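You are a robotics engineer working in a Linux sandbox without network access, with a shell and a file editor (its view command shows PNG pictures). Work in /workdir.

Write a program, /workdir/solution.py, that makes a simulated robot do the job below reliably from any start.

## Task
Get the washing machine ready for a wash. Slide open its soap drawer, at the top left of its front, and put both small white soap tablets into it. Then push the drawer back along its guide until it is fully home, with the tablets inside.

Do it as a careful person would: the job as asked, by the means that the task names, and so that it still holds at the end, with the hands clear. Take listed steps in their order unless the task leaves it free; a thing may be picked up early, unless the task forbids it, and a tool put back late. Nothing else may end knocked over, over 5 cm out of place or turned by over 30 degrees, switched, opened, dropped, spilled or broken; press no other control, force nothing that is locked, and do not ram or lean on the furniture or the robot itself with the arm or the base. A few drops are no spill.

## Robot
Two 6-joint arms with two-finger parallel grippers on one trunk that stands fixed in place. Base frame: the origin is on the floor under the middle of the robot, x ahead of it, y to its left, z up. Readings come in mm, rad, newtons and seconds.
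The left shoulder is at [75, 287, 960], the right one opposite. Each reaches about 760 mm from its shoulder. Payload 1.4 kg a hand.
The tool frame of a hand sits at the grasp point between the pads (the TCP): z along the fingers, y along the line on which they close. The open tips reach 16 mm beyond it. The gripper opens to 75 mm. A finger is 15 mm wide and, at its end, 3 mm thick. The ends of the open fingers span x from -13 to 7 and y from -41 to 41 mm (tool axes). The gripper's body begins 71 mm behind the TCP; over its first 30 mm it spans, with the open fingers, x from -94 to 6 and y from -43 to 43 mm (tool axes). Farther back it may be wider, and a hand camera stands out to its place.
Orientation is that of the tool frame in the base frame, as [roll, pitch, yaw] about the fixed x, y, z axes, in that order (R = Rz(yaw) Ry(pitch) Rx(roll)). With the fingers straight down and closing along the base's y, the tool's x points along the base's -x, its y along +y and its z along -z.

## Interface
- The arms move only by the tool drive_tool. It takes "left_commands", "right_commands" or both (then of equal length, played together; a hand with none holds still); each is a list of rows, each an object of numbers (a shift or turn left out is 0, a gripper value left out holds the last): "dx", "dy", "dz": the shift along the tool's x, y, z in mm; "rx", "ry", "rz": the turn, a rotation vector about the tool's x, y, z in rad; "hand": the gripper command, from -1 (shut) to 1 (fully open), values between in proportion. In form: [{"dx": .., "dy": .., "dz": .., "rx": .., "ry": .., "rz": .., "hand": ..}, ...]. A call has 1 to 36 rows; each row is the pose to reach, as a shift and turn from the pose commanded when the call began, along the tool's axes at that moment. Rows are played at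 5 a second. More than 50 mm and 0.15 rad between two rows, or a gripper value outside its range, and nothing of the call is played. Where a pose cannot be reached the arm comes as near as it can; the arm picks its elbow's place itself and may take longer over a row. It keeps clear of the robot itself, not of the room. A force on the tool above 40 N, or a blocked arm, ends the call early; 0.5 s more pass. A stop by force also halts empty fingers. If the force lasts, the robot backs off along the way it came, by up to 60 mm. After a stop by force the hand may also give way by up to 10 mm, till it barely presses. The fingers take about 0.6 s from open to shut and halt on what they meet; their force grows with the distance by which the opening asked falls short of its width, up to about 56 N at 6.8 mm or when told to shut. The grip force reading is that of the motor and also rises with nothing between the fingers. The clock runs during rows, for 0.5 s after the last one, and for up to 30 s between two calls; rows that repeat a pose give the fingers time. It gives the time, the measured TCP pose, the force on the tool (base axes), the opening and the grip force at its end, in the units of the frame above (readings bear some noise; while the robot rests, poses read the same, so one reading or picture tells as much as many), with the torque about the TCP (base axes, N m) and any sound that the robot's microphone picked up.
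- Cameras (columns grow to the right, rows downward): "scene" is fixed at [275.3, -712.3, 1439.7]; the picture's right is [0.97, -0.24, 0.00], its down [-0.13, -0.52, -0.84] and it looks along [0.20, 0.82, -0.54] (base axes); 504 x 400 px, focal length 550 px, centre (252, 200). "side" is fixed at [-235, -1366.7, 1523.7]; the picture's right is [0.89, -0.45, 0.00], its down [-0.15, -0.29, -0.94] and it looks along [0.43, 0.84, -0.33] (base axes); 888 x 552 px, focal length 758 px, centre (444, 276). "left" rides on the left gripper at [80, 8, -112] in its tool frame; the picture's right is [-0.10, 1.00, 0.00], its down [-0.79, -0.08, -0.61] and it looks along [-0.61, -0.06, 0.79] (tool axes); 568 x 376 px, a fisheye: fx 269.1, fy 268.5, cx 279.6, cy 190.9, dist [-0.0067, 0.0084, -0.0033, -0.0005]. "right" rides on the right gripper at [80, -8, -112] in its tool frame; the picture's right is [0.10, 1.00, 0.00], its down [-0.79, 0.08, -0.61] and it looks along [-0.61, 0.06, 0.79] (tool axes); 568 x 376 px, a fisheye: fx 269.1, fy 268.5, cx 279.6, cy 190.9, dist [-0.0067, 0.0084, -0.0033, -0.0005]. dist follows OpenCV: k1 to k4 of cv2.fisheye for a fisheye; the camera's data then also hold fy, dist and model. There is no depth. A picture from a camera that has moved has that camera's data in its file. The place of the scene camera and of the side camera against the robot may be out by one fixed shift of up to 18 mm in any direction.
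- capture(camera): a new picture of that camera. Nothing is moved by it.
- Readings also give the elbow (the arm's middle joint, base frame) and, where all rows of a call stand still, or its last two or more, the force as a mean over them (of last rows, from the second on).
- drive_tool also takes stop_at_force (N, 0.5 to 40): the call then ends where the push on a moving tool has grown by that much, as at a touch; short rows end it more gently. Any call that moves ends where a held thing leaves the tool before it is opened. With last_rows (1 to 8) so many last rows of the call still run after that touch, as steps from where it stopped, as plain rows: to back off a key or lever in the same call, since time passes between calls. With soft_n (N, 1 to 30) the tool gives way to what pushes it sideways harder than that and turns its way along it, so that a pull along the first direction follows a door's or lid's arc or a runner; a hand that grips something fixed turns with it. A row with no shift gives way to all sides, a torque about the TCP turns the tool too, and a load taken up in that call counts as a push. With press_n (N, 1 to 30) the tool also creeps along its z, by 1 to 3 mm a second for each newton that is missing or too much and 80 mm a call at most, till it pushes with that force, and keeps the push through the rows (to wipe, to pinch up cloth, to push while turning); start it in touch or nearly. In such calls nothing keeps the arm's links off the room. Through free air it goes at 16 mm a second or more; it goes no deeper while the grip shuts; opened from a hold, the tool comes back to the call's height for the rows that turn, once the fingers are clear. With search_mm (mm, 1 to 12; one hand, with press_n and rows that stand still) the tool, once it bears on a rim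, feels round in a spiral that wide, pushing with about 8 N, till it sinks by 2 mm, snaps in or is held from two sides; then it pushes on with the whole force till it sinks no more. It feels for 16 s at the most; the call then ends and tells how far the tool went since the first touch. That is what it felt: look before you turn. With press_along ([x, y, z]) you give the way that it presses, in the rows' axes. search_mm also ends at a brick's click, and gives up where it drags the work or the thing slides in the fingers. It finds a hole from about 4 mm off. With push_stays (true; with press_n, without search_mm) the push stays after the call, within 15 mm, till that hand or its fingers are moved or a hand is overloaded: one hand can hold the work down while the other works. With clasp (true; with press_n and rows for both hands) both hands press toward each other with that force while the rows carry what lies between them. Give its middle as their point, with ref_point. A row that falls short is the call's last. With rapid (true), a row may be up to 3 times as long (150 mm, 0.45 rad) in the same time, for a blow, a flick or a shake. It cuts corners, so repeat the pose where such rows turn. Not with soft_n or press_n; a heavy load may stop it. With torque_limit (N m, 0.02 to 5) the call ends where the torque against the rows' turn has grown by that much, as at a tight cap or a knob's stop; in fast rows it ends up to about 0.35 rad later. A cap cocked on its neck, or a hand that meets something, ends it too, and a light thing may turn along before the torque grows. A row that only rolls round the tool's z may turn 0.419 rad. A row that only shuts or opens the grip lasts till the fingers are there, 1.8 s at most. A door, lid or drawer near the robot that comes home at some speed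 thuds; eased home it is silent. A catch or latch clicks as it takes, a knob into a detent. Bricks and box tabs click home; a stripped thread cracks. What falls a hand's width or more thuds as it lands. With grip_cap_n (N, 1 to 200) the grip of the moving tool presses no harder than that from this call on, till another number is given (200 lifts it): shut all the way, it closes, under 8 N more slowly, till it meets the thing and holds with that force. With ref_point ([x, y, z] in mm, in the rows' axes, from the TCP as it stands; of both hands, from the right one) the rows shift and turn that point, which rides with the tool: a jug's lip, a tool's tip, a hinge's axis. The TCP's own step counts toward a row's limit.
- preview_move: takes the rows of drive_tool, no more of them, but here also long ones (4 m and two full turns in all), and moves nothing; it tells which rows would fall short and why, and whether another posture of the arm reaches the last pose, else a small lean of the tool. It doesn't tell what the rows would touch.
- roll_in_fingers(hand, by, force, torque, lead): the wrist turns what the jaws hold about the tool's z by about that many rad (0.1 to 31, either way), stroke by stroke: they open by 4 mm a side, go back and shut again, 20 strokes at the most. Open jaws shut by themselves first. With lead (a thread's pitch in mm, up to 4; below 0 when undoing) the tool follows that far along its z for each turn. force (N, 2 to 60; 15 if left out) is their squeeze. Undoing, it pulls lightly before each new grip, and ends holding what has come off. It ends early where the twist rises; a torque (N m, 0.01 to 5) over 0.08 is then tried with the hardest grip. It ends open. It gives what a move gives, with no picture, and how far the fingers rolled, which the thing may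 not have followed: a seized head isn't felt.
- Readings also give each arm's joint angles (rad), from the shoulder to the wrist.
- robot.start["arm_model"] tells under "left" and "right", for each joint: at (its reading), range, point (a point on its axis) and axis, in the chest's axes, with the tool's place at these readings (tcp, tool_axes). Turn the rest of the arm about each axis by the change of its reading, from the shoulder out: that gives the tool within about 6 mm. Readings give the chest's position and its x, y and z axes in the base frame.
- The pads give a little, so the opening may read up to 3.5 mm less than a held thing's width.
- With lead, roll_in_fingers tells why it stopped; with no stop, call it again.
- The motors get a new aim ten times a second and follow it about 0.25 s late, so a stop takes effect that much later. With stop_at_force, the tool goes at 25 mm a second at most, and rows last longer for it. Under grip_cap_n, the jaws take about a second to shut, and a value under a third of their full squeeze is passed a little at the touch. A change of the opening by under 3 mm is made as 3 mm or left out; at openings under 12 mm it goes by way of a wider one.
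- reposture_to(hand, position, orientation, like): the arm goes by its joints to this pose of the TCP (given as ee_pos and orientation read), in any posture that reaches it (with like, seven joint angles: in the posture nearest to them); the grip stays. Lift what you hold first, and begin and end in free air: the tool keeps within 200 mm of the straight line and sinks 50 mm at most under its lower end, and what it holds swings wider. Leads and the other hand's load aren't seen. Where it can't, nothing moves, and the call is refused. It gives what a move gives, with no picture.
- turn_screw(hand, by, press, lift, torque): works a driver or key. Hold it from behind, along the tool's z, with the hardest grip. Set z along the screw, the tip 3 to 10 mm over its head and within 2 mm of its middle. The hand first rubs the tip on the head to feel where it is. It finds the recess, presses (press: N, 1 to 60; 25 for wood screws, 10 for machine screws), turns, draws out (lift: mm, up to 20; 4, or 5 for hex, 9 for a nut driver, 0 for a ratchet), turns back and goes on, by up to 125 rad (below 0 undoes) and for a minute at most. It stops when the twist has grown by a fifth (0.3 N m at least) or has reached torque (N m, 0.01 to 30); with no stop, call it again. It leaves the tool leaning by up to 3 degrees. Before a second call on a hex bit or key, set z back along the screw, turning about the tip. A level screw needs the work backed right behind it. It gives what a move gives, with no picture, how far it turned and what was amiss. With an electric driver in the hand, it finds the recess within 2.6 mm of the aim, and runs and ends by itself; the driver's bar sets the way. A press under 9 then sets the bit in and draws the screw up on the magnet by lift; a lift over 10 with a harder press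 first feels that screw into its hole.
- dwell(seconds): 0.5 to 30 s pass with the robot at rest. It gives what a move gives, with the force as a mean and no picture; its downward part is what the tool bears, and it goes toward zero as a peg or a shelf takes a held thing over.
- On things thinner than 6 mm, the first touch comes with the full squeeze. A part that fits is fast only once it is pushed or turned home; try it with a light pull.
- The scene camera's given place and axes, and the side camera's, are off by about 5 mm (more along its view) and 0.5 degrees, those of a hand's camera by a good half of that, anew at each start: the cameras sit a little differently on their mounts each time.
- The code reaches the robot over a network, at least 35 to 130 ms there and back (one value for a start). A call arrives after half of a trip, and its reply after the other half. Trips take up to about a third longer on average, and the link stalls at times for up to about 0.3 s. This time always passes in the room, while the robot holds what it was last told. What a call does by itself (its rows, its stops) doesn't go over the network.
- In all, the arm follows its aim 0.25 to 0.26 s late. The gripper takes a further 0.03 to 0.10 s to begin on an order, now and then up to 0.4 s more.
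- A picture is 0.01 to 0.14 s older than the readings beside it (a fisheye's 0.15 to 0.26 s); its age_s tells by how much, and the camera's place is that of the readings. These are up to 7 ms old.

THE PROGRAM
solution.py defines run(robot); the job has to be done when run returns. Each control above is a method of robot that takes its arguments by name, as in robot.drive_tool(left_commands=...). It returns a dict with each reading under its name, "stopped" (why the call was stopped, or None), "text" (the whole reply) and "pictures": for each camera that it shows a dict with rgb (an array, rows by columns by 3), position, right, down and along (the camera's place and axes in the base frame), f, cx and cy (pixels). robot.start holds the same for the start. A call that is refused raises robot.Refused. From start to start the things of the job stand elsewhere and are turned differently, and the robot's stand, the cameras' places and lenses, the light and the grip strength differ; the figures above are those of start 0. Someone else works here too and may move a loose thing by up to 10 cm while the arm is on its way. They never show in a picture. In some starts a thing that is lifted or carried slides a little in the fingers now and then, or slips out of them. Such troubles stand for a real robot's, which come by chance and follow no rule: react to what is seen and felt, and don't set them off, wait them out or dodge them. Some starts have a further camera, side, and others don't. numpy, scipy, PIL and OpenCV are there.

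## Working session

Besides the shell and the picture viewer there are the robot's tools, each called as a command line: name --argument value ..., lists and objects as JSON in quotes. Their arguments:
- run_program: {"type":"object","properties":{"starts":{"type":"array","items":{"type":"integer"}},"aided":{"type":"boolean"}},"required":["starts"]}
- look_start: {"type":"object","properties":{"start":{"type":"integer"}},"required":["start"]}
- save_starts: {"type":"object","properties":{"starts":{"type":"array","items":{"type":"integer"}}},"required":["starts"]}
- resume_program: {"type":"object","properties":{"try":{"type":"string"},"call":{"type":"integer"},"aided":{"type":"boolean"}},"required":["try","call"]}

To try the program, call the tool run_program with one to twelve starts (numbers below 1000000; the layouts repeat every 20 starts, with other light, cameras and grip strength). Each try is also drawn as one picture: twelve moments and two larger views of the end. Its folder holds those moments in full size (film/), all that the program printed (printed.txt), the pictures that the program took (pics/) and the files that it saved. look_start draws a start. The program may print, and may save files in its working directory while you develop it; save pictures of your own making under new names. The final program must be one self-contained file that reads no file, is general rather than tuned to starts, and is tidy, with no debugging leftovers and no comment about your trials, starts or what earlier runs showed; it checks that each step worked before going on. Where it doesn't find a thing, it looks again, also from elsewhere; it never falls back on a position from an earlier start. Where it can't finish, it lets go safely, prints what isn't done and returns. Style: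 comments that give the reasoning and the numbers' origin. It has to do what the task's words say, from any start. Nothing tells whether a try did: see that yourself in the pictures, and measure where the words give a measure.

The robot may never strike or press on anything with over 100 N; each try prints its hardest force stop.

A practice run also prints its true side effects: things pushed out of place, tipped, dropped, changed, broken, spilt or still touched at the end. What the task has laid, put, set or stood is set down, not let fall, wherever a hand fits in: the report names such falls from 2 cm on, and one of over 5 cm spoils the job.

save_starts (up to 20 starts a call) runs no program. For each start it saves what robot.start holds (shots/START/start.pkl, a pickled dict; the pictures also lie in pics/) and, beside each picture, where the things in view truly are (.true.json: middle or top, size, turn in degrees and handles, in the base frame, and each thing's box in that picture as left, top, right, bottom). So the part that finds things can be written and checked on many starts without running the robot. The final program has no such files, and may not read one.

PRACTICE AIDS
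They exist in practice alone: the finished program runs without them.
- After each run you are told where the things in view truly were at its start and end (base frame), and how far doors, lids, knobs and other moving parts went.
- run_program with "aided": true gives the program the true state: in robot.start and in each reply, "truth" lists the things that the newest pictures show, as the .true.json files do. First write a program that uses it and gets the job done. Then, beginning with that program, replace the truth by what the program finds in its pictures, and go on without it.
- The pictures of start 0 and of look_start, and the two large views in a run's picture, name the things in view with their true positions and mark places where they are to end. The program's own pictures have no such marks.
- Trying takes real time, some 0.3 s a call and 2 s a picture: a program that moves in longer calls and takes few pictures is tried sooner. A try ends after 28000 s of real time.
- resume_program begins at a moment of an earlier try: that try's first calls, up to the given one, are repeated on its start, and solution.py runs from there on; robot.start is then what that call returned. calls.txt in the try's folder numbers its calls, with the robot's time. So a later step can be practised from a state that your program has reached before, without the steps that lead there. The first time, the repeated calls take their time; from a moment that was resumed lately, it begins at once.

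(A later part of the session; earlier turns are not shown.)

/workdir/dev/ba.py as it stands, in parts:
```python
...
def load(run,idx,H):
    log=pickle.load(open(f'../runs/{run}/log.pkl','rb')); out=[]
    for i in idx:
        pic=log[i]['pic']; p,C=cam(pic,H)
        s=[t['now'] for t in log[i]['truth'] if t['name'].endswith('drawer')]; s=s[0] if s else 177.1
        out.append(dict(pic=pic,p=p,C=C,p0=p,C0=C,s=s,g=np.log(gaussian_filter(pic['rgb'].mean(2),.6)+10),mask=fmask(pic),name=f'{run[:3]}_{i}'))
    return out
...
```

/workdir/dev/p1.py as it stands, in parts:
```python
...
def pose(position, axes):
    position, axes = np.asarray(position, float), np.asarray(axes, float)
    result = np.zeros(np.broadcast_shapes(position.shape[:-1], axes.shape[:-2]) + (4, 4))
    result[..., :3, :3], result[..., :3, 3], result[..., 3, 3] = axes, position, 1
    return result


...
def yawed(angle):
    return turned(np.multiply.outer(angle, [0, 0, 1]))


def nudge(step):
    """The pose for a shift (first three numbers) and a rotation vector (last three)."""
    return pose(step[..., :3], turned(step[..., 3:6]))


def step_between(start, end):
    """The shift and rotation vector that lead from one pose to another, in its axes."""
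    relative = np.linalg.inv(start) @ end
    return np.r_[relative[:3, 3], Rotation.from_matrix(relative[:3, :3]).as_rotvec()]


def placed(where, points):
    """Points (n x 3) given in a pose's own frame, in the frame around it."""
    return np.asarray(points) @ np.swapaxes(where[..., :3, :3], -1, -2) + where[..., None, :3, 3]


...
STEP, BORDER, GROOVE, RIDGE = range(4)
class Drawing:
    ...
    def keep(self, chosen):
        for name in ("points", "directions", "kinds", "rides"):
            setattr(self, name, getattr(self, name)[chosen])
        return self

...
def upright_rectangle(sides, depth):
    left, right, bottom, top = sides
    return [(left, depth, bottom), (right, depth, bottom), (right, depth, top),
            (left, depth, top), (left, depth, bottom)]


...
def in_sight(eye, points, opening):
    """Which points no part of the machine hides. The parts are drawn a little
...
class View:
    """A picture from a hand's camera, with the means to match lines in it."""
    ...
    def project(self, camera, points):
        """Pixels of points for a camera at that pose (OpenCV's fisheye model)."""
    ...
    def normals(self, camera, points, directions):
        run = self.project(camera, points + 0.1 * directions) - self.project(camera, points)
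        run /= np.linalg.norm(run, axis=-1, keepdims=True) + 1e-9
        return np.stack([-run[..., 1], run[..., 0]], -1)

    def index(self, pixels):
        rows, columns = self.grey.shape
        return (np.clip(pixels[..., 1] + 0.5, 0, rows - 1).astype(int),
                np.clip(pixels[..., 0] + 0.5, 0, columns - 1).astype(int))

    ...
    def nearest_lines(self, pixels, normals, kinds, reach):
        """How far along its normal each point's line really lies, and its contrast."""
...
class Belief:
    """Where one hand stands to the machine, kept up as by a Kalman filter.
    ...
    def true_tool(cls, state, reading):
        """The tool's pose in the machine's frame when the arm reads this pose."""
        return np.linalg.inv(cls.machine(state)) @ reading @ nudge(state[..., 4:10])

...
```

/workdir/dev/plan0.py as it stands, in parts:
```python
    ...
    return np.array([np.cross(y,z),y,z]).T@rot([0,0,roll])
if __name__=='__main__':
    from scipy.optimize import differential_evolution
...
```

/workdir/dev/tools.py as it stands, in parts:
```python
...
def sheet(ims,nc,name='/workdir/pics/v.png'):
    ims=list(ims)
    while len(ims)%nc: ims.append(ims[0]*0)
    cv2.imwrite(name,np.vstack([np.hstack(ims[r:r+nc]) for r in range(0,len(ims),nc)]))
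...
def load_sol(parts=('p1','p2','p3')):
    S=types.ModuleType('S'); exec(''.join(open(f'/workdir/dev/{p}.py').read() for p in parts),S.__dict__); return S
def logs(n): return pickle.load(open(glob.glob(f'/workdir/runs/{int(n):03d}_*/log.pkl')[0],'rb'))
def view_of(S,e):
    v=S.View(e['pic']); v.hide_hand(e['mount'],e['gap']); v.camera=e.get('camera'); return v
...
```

```bash
cd /workdir/dev; python3 - <<'E'
s=open('tools.py').read()
s=s.replace("def logs(n): return pickle.load(open(glob.glob(f'/workdir/runs/{int(n):03d}_*/log.pkl')[0],'rb'))",
"def logs(n):\n    n=str(n).split('_'); return pickle.load(open(glob.glob(f'/workdir/runs/{int(n[0]):03d}_start{n[1] if len(n)>1 else chr(42)}/log.pkl')[0],'rb'))")
open('tools.py','w').write(s)
E
cat > t7.py <<'E'
from tools import *
S=load_sol(); rows=[]
for r in ('9_2','9_11','9_7','9_1','9_0'):
    L=logs(r); ims=[]
    for i,e in enumerate(L):
        if e['side']!='right' or not e['finds']: continue
        v=view_of(S,e)
        for level,area,got in e['finds']:
            for t in got[:1]:
                c=v.project(v.camera,np.array([t[:3]+[0,0,7]]))[0]; w=int(269*60/np.linalg.norm(v.camera[:3,3]-t[:3]))
                a=cv2.getRectSubPix(np.ascontiguousarray(e['pic']['rgb'][:,:,::-1]),(w,w),tuple(map(float,c)))
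                a=cv2.resize(cv2.rotate(a,cv2.ROTATE_180),(200,200),interpolation=cv2.INTER_CUBIC); a=np.uint8(np.clip(a*(150/a.mean()),0,255)); cv2.putText(a,f'{r} {i}',(3,14),0,.45,(0,0,255),1); ims.append(a)
    rows+=(ims+[ims[0]*0]*8)[:8]
sheet(rows,8)
E
python3 t7.py
```

```text
(no output)
```

View /workdir/pics/v.png

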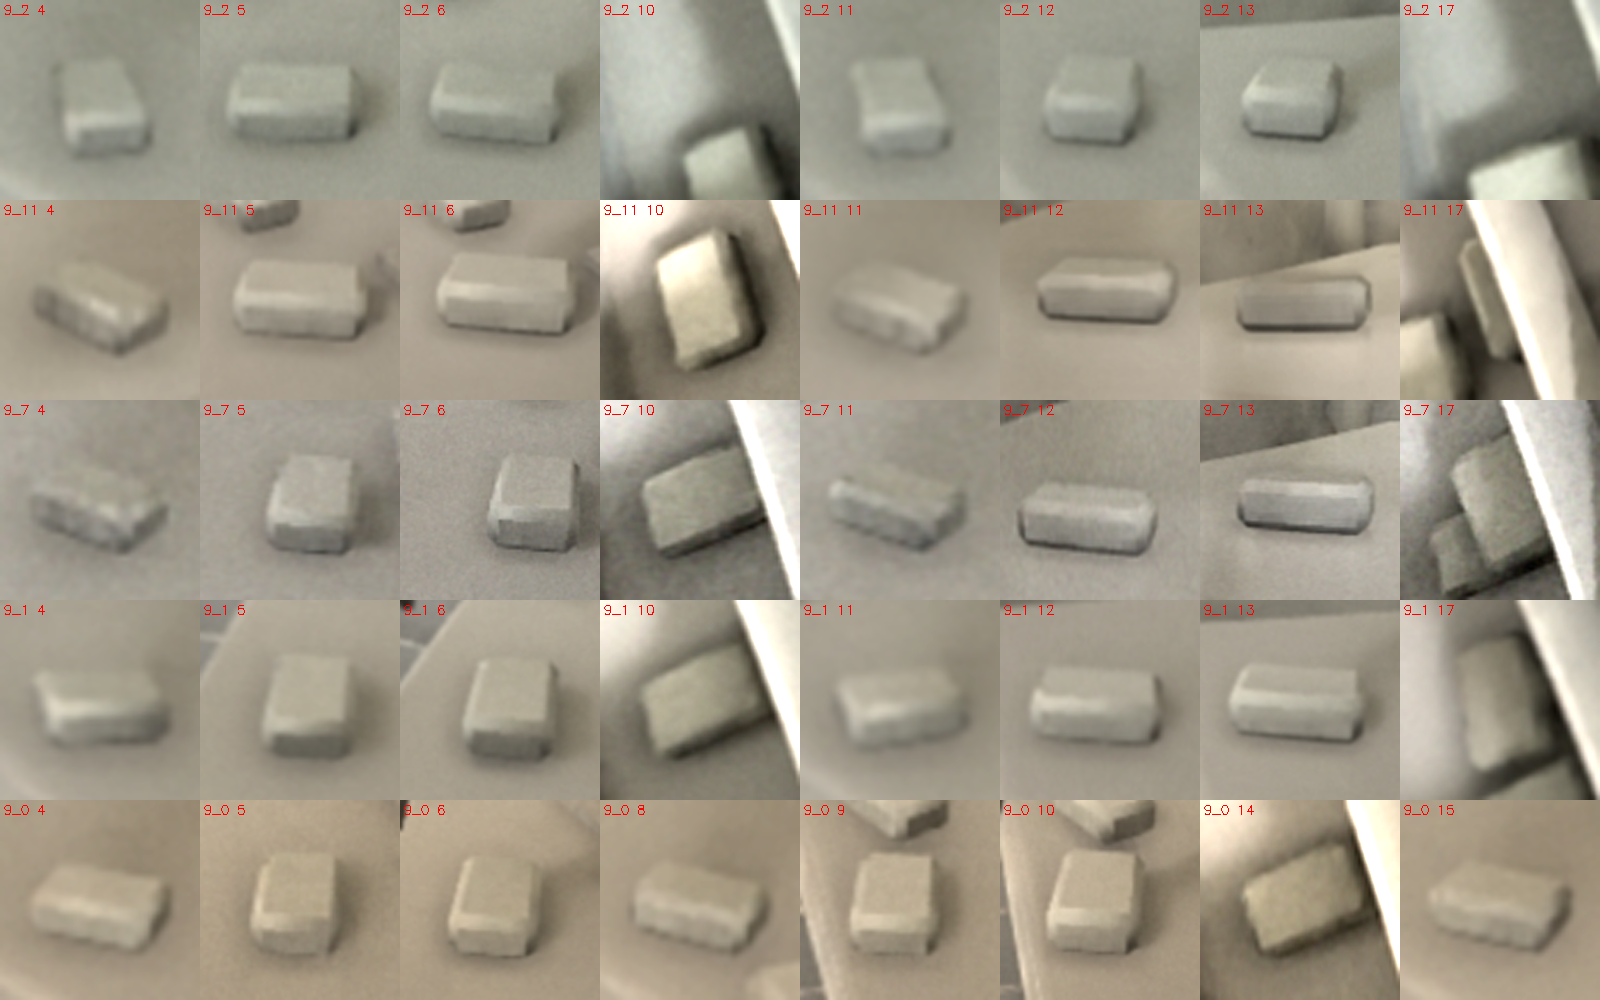

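```bash
cd /workdir/dev; cat > t8.py <<'E'
from tools import *
S=load_sol()
for r in ('9_2','9_11','9_7','9_1','9_0'):
    L=logs(r)
    for i,e in enumerate(L):
        if e['side']=='right' and not e['finds'] and 'deliver' in e['tag']:
            T=S.Belief.true_tool(e['state'],e['reading']); tip=T[:3,3]+16*T[:3,2]
            t=min(e['tabs'],key=lambda t:np.linalg.norm(t[:3]-tip))
            print(r,i,'%.2f'%e['match'],'tip',tip,'tab',t[:3],'tilt',t[4],'in tool',S.placed(np.linalg.inv(T),[t[:3]+[0,0,7]])[0])
E
python3 t8.py; sed 's/  */ /g; s/\[ /[/g' ../runs/009_start2/trace.txt | grep "touch_down\|grip<pick\|shut_drawer\|slide<open" | cut -c1-170
```

```text
9_2 8 0.52 tip [-37.9 -88.8 846.4] tab [-34.6 -89.8 841. ] tilt 15.0 in tool [ 1.1  0.8 12.5]
9_2 9 0.19 tip [-45.1 -96.  778.4] tab [-41.  -97.6 773. ] tilt 14.0 in tool [ 1.8  1.3 11.9]
9_2 15 0.56 tip [ -36.7 -108.2  852.2] tab [ -31.1 -108.9  847. ] tilt 5.0 in tool [ 2.6  0.7 10.8]
9_2 16 0.26 tip [-44.3 -94.9 778.1] tab [-38.9 -96.9 774. ] tilt 7.0 in tool [1.9 1.4 9.9]
9_11 8 0.54 tip [-41.4 -83.3 855.4] tab [-35.4 -82.  849. ] tilt 6.0 in tool [ 4.  -1.8 11.6]
9_11 9 0.21 tip [-47.7 -96.8 781.3] tab [-43.8 -94.8 776. ] tilt 7.0 in tool [ 1.6 -2.1 12.1]
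9_11 15 0.54 tip [-47.4 -90.5 867. ] tab [-35.4 -87.7 859. ] tilt 16.0 in tool [ 8.6 -2.5  7.4]
9_11 16 0.42 tip [-46.9 -89.3 773. ] tab [-34.6 -87.  772. ] tilt 22.0 in tool [ 5.3 -2.6  3.5]
9_7 8 0.67 tip [ -44.4 -112.   857.6] tab [ -38.9 -113.8  855. ] tilt 3.0 in tool [1.6 1.6 9.1]
9_7 9 0.44 tip [ -38.7 -106.1  768.7] tab [ -34.6 -108.2  762. ] tilt 1.0 in tool [ 3.2  2.  13.4]
9_7 15 0.60 tip [-39.6 -96.5 854.1] tab [-26.9 -99.  856. ] tilt 28.0 in tool [4.5 2.  1.1]
9_7 16 0.44 tip [-40.3 -99.8 771.3] tab [ -28.3 -101.8  771. ] tilt 31.0 in tool [5.7 1.7 3.5]
9_1 8 0.69 tip [-43.7 -93.9 859.1] tab [-36.8 -96.2 856. ] tilt 7.0 in tool [3.5 1.9 8.8]
9_1 9 0.49 tip [ -42.  -101.   763.6] tab [ -33.9 -103.2  758. ] tilt 2.0 in tool [ 6.3  2.  10.6]
9_1 15 0.62 tip [-38.  -62.8 849.2] tab [-31.1 -63.6 846. ] tilt 11.0 in tool [ 3.6 -0.3  9. ]
9_1 16 0.49 tip [-40.8 -64.7 763.8] tab [-31.1 -66.5 760. ] tilt 13.0 in tool [6.7 0.  8.2]
9_0 12 0.63 tip [ -34.4 -108.3  848.4] tab [ -26.2 -108.2  845. ] tilt 2.0 in tool [5.3 0.4 8.8]
9_0 13 0.39 tip [ -43.8 -105.1  757.5] tab [ -34.6 -102.5  754. ] tilt 4.0 in tool [ 6.4 -2.3  8.5]
13 23s l slide<open_drawer tip [16.3 -180.9 751.5] lag [4. -2.7 6.9] F [1.4 -2.2 0.3] gap 26.5 58.8 slk 182 12 
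14 24s l slide<open_drawer tip [16.5 -185.3 751.4] lag [3.6 -2.4 6.8] F [1.9 -1.9 -0.3] gap 26.5 59.6 slk 185 11 
15 25s l slide<open_drawer tip [16.7 -185.2 751.3] lag [1.4 -0.5 6.7] F [-0.3 -0.4 -0.7] gap 26.5 58.5 slk 183 12 
25 40s r steer<touch_down tip [113.4 62.7 862.8] lag [0.9 -2.5 7.6] F [-4.7 -1.1 -0.5] gap 60.1 0.0 slk 3 68 
26 41s r steer<touch_down tip [112. 63.3 858.3] lag [1.2 -0.4 8.1] F [6.1 0.2 3.1] gap 60.1 0.0 slk 4 70 
27 42s r steer<touch_down tip [113.1 63.7 857.5] lag [0.9 0.8 12.3] F [6.2 1.3 4.2] gap 59.8 0.0 slk 4 71 
29 46s r grip<pick tip [111.2 65.3 857.7] lag [3.2 1. 12.5] F [7.1 1. 3.6] gap 35.6 15.6 slk 4 71 
54 88s r steer<touch_down tip [10.9 66.6 865.6] lag [2.2 -1.4 9.9] F [4.2 0.6 1.3] gap 47.6 0.0 slk 4 115 
56 92s r grip<pick tip [10.3 67.2 865. ] lag [3. -1.4 9.3] F [-8.3 -1.5 0.5] gap 23.4 15.0 slk 4 115 
73 128s l slide<shut_drawer tip [15. 8.5 753.7] lag [2. 1.6 9.2] F [-8.2 6.1 3.1] gap 26.8 58.9 slk 12 46 
74 129s l slide<shut_drawer tip [14.9 10.2 753.6] lag [1.8 1.8 9.1] F [-7.8 5.7 3.2] gap 26.8 59.3 slk 10 46 
75 130s l slide<shut_drawer tip [14.8 12.7 753.5] lag [2.2 1.5 9. ] F [-12.8 9.2 4.3] gap 26.8 58.8 slk 8 46 
76 131s l slide<shut_drawer tip [14.6 14.4 753.6] lag [2.2 1.9 9.1] F [-14.5 9.8 5.8] gap 26.8 58.8 slk 6 46 ['heard: click']
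77 133s l slide<shut_drawer tip [14.6 15.8 752.7] lag [1.8 2.3 8.2] F [-23.9 15.2 8.6] gap 26.8 59.1 slk 4 46 
78 134s l slide<shut_drawer tip [14.2 14.9 754.3] lag [0. 0. 0.] F [-5.9 3.1 1.5] gap 26.5 59.0 slk 6 45 STOP stopped in row 2 (left hand): the force on the tool passed i
79 134s l release_handle<shut_drawer tip [14.2 14.9 754.2] lag [0. 0.1 -0.1] F [-6.1 3.6 1.3] gap 26.5 59.0 slk 6 45 
81 139s l release_handle<shut_drawer tip [17.6 -25.6 747.5] lag [-3.2 -1.5 -13.3] F [7.3 -4.1 -6.3] gap 50.4 0.0 slk 44 44 
82 140s l look_at_handle<shut_drawer tip [18.5 -54.8 755.5] lag [-3.4 -1. -12.4] F [6.1 -4.2 -6.8] gap 50.4 0.1 slk 75 44 
83 LOOK 18 l look_at_handle<shut_drawer match 0.49 jump [1.5 -0.6 -0.3] [-0.8 0.2 0.1] state [699.5 -80.1 0.5 -136.1 -8.4 1.5 -2.2 -1. 0.3 0.9 -1. ] true s [0.0]
84 142s l shut_drawer<_run_code tip [17.5 -128. 816.1] lag [0.2 -2.7 -8.7] F [1.8 -2.1 -5.2] gap 50.4 0.0 slk 160 42 
```

```bash
cd /workdir/dev; cat > ba3.py <<'E'
from tools import *
S=load_sol(); STEP,BORDER,GROOVE,RIDGE=range(4)
G=dict(zs0=727.1,zs1=827.9,us=109.9,ul=-105.4,ur=483.3,du0=313.3,du1=456.7,dz0=782.2,dz1=810.6,dd=20.9,cd=1.8,cr=20.2,f=24.,
 hu0=-57.3,hu1=62.5,hz0=742.8,hz1=766.3,hd=-1.1,tlu=-105.4,tlz=848.,sd=25.,sz=830.,w0=-79.4,w1=6.2,w2=49.6,w3=90.4,z0=813.7,z1=812.,z3=813.7,
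 pu0=-101.4,pu1=107.6,pz0=732.3,pz1=821.7,pb=44.,pf=25.,pz2=822.,fw=46.4,c=2.5)
def lines(g,s,side):
    f=g['f']; shut=s<30; u0=(g['ul'] if shut else g['us'])+8; a=np.linspace(0,2*np.pi,17); L=[]
    def add(n,c,k,r=0): L.append((n,np.array(c,float)-[0,s*r,0],k))
    add('seam0',[(u0,f,g['zs0']),(470,f,g['zs0'])],GROOVE); add('seam1',[(u0,f,g['zs1']),(470,f,g['zs1'])],GROOVE)
    for n in('ul','ur'): add(n,[(g[n],f+2,560),(g[n],f+2,720)],STEP)
    add('disp',S.upright_rectangle((g['du0'],g['du1'],g['dz0'],g['dz1']),g['dd']),BORDER)
    add('dial',(185,g['cd'],776)+g['cr']*np.c_[np.cos(a),0*a,np.sin(a)],BORDER)
    if side=='right': add('tl',[(g['tlu'],40,g['tlz']),(g['tlu'],280,g['tlz'])],STEP)
    else:
        add('h',S.upright_rectangle((g['hu0'],g['hu1'],g['hz0'],g['hz1']),g['hd']),STEP,1)
        add('ht',[(g['hu0'],g['hd'],g['hz1']),(g['hu0'],f,g['hz1']),(g['hu1'],f,g['hz1']),(g['hu1'],g['hd'],g['hz1'])],STEP,1)
    if shut: add('seamv',[(g['us'],f,732),(g['us'],f,822)],GROOVE)
    else:
        add('slab',[(-92,g['sd'],g['sz']),(100,g['sd'],g['sz'])],STEP)
        for w,z in(('w0','z0'),('w1','z1'),('w2','z1'),('w3','z3')): add(w,[(g[w],53,g[z]),(g[w],216,g[z])],RIDGE,1)
        for n in('pu0','pu1'): add(n,[(g[n],f+2,738),(g[n],f+2,816)],STEP,1)
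        add('pb',[(-95,g['pb'],g['pz1']),(102,g['pb'],g['pz1'])],STEP,1); add('p0',[(-95,f,g['pz0']),(102,f,g['pz0'])],STEP,1)
        if side=='right': add('pf',[(-95,g['pf'],g['pz2']),(102,g['pf'],g['pz2'])],STEP,1)
    return L
def tablines(g,t,eye):
    T=S.pose(t[:3]+[0,0,7],S.yawed(t[3])); e=S.placed(np.linalg.inv(T),[eye])[0]; h=np.array([18,12,7.]); c=g['c']; out=[]
    for ax in range(3):
        i,j=(ax+1)%3,(ax+2)%3
        def octa(c): return np.array([(a*(h[i]-k*c),b*(h[j]-(1-k)*c)) for a in(1,-1) for b in(1,-1) for k in(0,1)])
        o=octa(2.5); v=e[[i,j]]; r=v-o; ang=np.arctan2(r[:,0]*v[1]-r[:,1]*v[0],r@v)
        for k in(ang.argmin(),ang.argmax()):
            p=np.zeros((2,3)); p[:,[i,j]]=octa(c)[k]; p[:,ax]=np.array([-1,1])*(h[ax]-3)
            out.append(('tab',S.placed(T,p),STEP))
    return out
def sample(g,im,counts=None):
    L=lines(g,im['s'],im['side'])
    for t in im['tabs']: L+=tablines(g,t,im['eye'])
    P=[];T=[];K=[];N=[];cn=[];q=0
    for n,c,k in L:
        for a,b in zip(c[:-1],c[1:]):
            l=np.linalg.norm(b-a); m=counts[q] if counts else max(1,round(l/(2.5 if n=='tab' else 7))); q+=1; cn.append(m)
            P.append(a+np.outer((np.arange(m)+.5)/m,b-a)); T+=[(b-a)/l]*m; K+=[k]*m; N+=[n]*m
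    return np.vstack(P),np.array(T),np.array(K),np.array(N),cn
def gather(runs):
    ims=[]
    for r in runs:
        L=logs(r); last=0
        for i,e in enumerate(L):
            if e['s']: last=e['s'][0]
            if 'state' not in e or e['match']<.33 or (r=='9_12' and i>3): continue
            v=view_of(S,e); T=S.Belief.true_tool(e['state'],e['reading']); cam=T@e['mount']
            tabs=[t for t in e['tabs'] if abs(t[2]-850)<1 and t[4]<1 and e['side']=='right' and cam[2,3]>875 and np.linalg.norm(t[:3]-T[:3,3])>25]
            if e['side']=='right' and not e['finds']: v.free&=np.hypot(*(np.indices(v.free.shape)-np.array([170,280])[:,None,None]))>60
            ims.append(dict(v=v,cam=cam,cam0=cam,s=last,side=e['side'],tabs=tabs,eye=cam[:3,3],name=f'{r}:{i}',e=e,tag=e['tag']))
    return ims
if __name__=='__main__':
    ims=gather(sys.argv[1:])
    old=pickle.load(open('ba.pkl','rb'))[1]
    for im in old:
        v=S.View(im['pic']); v.free&=~im['mask']; cam=S.pose(im['p'],im['C'])
        ims.append(dict(v=v,cam=cam,cam0=cam,s=im['s'],side='left' if im['s']<5 or im['p'][1]<-230 else 'right',tabs=[],eye=cam[:3,3],name=im['name'],tag=''))
    free=list(G); nf=len(free); g00=np.array([G[k] for k in free])
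    for R in (6,5,4,3,3,2.5,2.5,2.5):
        A=np.eye(nf)/4**2; b=(g00-np.array([G[k] for k in free]))/4**2; keep=[]; res={}
        for im in ims:
            v=im['v']; cam=im['cam']; P,T,K,N,cn=sample(G,im); x=v.project(cam,P); n=v.normals(cam,P,T)
            ok=S.in_sight(cam[:3,3],P,im['s'])&v.free[v.index(x)]
            o,c=v.nearest_lines(x,n,K,R); w=ok*np.minimum(c/np.where(N=='tab',.05,.12),1)
            Jc=np.array([((v.project(cam@S.nudge(np.eye(6)[j]*h),P)-x)*n).sum(1)/h for j,h in enumerate([.01]*3+[1e-5]*3)]).T
            Jg=np.array([((v.project(cam,sample({**G,k:G[k]+.01},im,cn)[0])-x)*n).sum(1)/.01 for k in free]).T
            pri=np.diag(1/np.r_[[8.]*3,[.04]*3]**2); back=S.step_between(cam,im['cam0']); d=np.zeros(6)
            for _ in range(5):
                ww=w/(1+(3*(o-Jc@d)/R)**2); H=Jc.T@(Jc*ww[:,None])+pri; bc=Jc.T@(o*ww)+pri@back; d=np.linalg.solve(H,bc)
            B=Jc.T@(Jg*ww[:,None]); Hi=np.linalg.inv(H)
            A+=Jg.T@(Jg*ww[:,None])-B.T@Hi@B; b+=Jg.T@(o*ww)-B.T@Hi@bc; keep.append((Hi,B,bc))
            for nm in set(N[ok]): res.setdefault((im['side'][0],nm),[]).extend(zip((o-Jc@d)[ok&(N==nm)],ww[ok&(N==nm)]))
        dg=np.linalg.solve(A,b)
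        for k,x in zip(free,dg): G[k]+=x
        for im,(Hi,B,bc) in zip(ims,keep): im['cam']=im['cam']@S.nudge(Hi@(bc-B@dg))
    print({k:round(float(v),1) for k,v in G.items()}); print(dict(zip(free,np.sqrt(np.diag(np.linalg.inv(A))).round(1).tolist())))
    print(' '.join(f'{k[0]}.{k[1]}:{len(v)}/{np.median(np.abs(np.array(v)[:,0])):.2f}/{np.mean(np.array(v)[:,1]):.2f}' for k,v in sorted(res.items())))
    pickle.dump(G,open('G.pkl','wb'))
    for im in ims:
        if im['name'][:4] in('9_2:','9_7:') or im['name'][:2]=='8:':
            T=im['cam']@np.linalg.inv(im['e']['mount']); T0=im['cam0']@np.linalg.inv(im['e']['mount']); print(im['name'],im['tag'][:12],T[:3,3]-T0[:3,3],end=' | ')
E
time python3 ba3.py 8 9_2 9_11 9_7 9_1 9_0 9_12
```

```text
{'zs0': 727.6, 'zs1': 829.0, 'us': 109.0, 'ul': -110.9, 'ur': 484.0, 'du0': 314.4, 'du1': 457.4, 'dz0': 782.9, 'dz1': 811.4, 'dd': 21.9, 'cd': 2.7, 'cr': 20.2, 'f': 24.9, 'hu0': -60.0, 'hu1': 60.9, 'hz0': 744.1, 'hz1': 767.1, 'hd': -2.4, 'tlu': -107.1, 'tlz': 849.7, 'sd': 26.4, 'sz': 829.8, 'w0': -80.6, 'w1': 4.5, 'w2': 48.3, 'w3': 88.9, 'z0': 816.6, 'z1': 814.0, 'z3': 815.2, 'pu0': -105.9, 'pu1': 107.2, 'pz0': 731.5, 'pz1': 825.0, 'pb': 42.9, 'pf': 23.2, 'pz2': 823.4, 'fw': 46.4, 'c': 3.3}
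{'zs0': 0.2, 'zs1': 0.1, 'us': 0.2, 'ul': 0.4, 'ur': 0.9, 'du0': 0.4, 'du1': 1.0, 'dz0': 0.3, 'dz1': 0.3, 'dd': 0.3, 'cd': 0.2, 'cr': 0.1, 'f': 0.2, 'hu0': 0.3, 'hu1': 0.2, 'hz0': 0.2, 'hz1': 0.2, 'hd': 0.2, 'tlu': 0.4, 'tlz': 0.2, 'sd': 0.1, 'sz': 0.1, 'w0': 0.3, 'w1': 0.1, 'w2': 0.1, 'w3': 0.1, 'z0': 0.2, 'z1': 0.1, 'z3': 0.1, 'pu0': 0.4, 'pu1': 0.2, 'pz0': 0.4, 'pz1': 0.1, 'pb': 0.2, 'pf': 0.2, 'pz2': 0.2, 'fw': 4.0, 'c': 0.1}
l.dial:340/0.29/0.77 l.disp:428/0.25/0.87 l.h:1695/0.52/0.53 l.ht:1058/0.49/0.56 l.p0:35/0.25/0.78 l.pb:108/0.25/0.76 l.pu0:33/0.22/0.91 l.pu1:38/0.24/0.88 l.seam0:1955/0.51/0.49 l.seam1:1634/0.25/0.77 l.seamv:381/0.25/0.84 l.slab:95/0.43/0.72 l.ul:390/0.25/0.83 l.ur:151/0.03/0.95 l.w0:11/0.72/0.61 l.w1:60/0.28/0.59 l.w2:61/0.50/0.64 l.w3:63/0.75/0.47 r.dial:256/0.26/0.72 r.disp:72/0.26/0.84 r.p0:62/1.13/0.34 r.pb:1364/0.49/0.60 r.pf:1257/0.26/0.70 r.pu0:11/0.76/0.58 r.pu1:183/0.50/0.53 r.seam0:300/0.76/0.23 r.seam1:564/0.24/0.75 r.slab:1440/0.24/0.81 r.tab:2825/0.51/0.57 r.tl:2138/0.23/0.88 r.ur:45/0.00/0.96 r.w0:1480/0.25/0.68 r.w1:1618/0.25/0.78 r.w2:1345/0.24/0.84 r.w3:985/0.25/0.75
8:1 open_drawer< [-1.1 -1.1  2.3] | 8:2 look_at_hand [-2.1 -1.7  1.2] | 8:3 take_handle< [-3.2 -4.2  1.7] | 8:4 look_from<su [0.8 2.9 0.3] | 8:5 pick<load_ta [1.3 2.3 0.4] | 8:6 pick<load_ta [-2.5  3.3 -4. ] | 8:7 deliver<load [ 2.  -3.4  2.8] | 8:8 look_from<co [-0.7  0.6  2.4] | 8:9 look_from<su [-0.3  5.8 -2.4] | 8:10 pick<load_ta [-2.2  0.2  4.3] | 8:11 pick<load_ta [-5.   1.1  0.9] | 8:12 deliver<load [-0.2 -2.   1.4] | 8:13 look_from<co [-0.7  0.5  2.5] | 8:14 look_at_hand [-1.9 -1.2  5.6] | 9_2:1 open_drawer< [-0.6 -4.4  1.6] | 9_2:2 look_at_hand [-2.1 -1.8  4.9] | 9_2:3 take_handle< [-2.1 -3.5  1.1] | 9_2:4 look_from<su [ 0.5  3.4 -0. ] | 9_2:5 pick<load_ta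 [-0.4  4.3 -0.3] | 9_2:6 pick<load_ta [-2.   1.9 -1.7] | 9_2:7 pick<load_ta [-3.5 -5.2  0.2] | 9_2:8 deliver<load [-2.3 -0.9  0.2] | 9_2:10 look_from<co [-0.5 -0.6  1.8] | 9_2:11 look_from<su [0.5 3.1 0.4] | 9_2:12 pick<load_ta [ 1.7  3.6 -2.1] | 9_2:13 pick<load_ta [ 0.7  3.4 -2.8] | 9_2:14 pick<load_ta [-1.2  0.9  0.3] | 9_2:15 deliver<load [ 0.1 -2.   1.4] | 9_2:17 look_from<co [-0.9 -1.2  1.9] | 9_2:18 look_at_hand [-1.9 -2.   2.2] | 9_7:1 open_drawer< [-0.1 -5.9  0.5] | 9_7:2 look_at_hand [-2.3 -1.8  6. ] | 9_7:3 take_handle< [-2.3 -3.4  1.8] | 9_7:4 look_from<su [1.  1.3 1.8] | 9_7:5 pick<load_ta [-2.5 -3.9 -2. ] | 9_7:6 pick<load_ta [ 0.5 -5.5 -0.5] | 9_7:7 pick<load_ta [-1.2 -8.5 -0.4] | 9_7:8 deliver<load [-0.6 -1.3  1.5] | 9_7:9 deliver<load [ 0.2 -0.2 -0.3] | 9_7:10 look_from<co [-0.9 -0.1  2.3] | 9_7:11 look_from<su [0.3 0.7 1.6] | 9_7:13 pick<load_ta [-2.2  0.7  0.3] | 9_7:15 deliver<load [ 2.2 -0.9  3.5] | 9_7:16 deliver<load [1.9 3.7 0. ] | 9_7:17 look_from<co [-1.1  0.1  2.3] | 9_7:18 look_at_hand [-1.4 -2.5  1.4] | 
real	0m34.475s
user	1m2.785s
sys	0m0.799s
```

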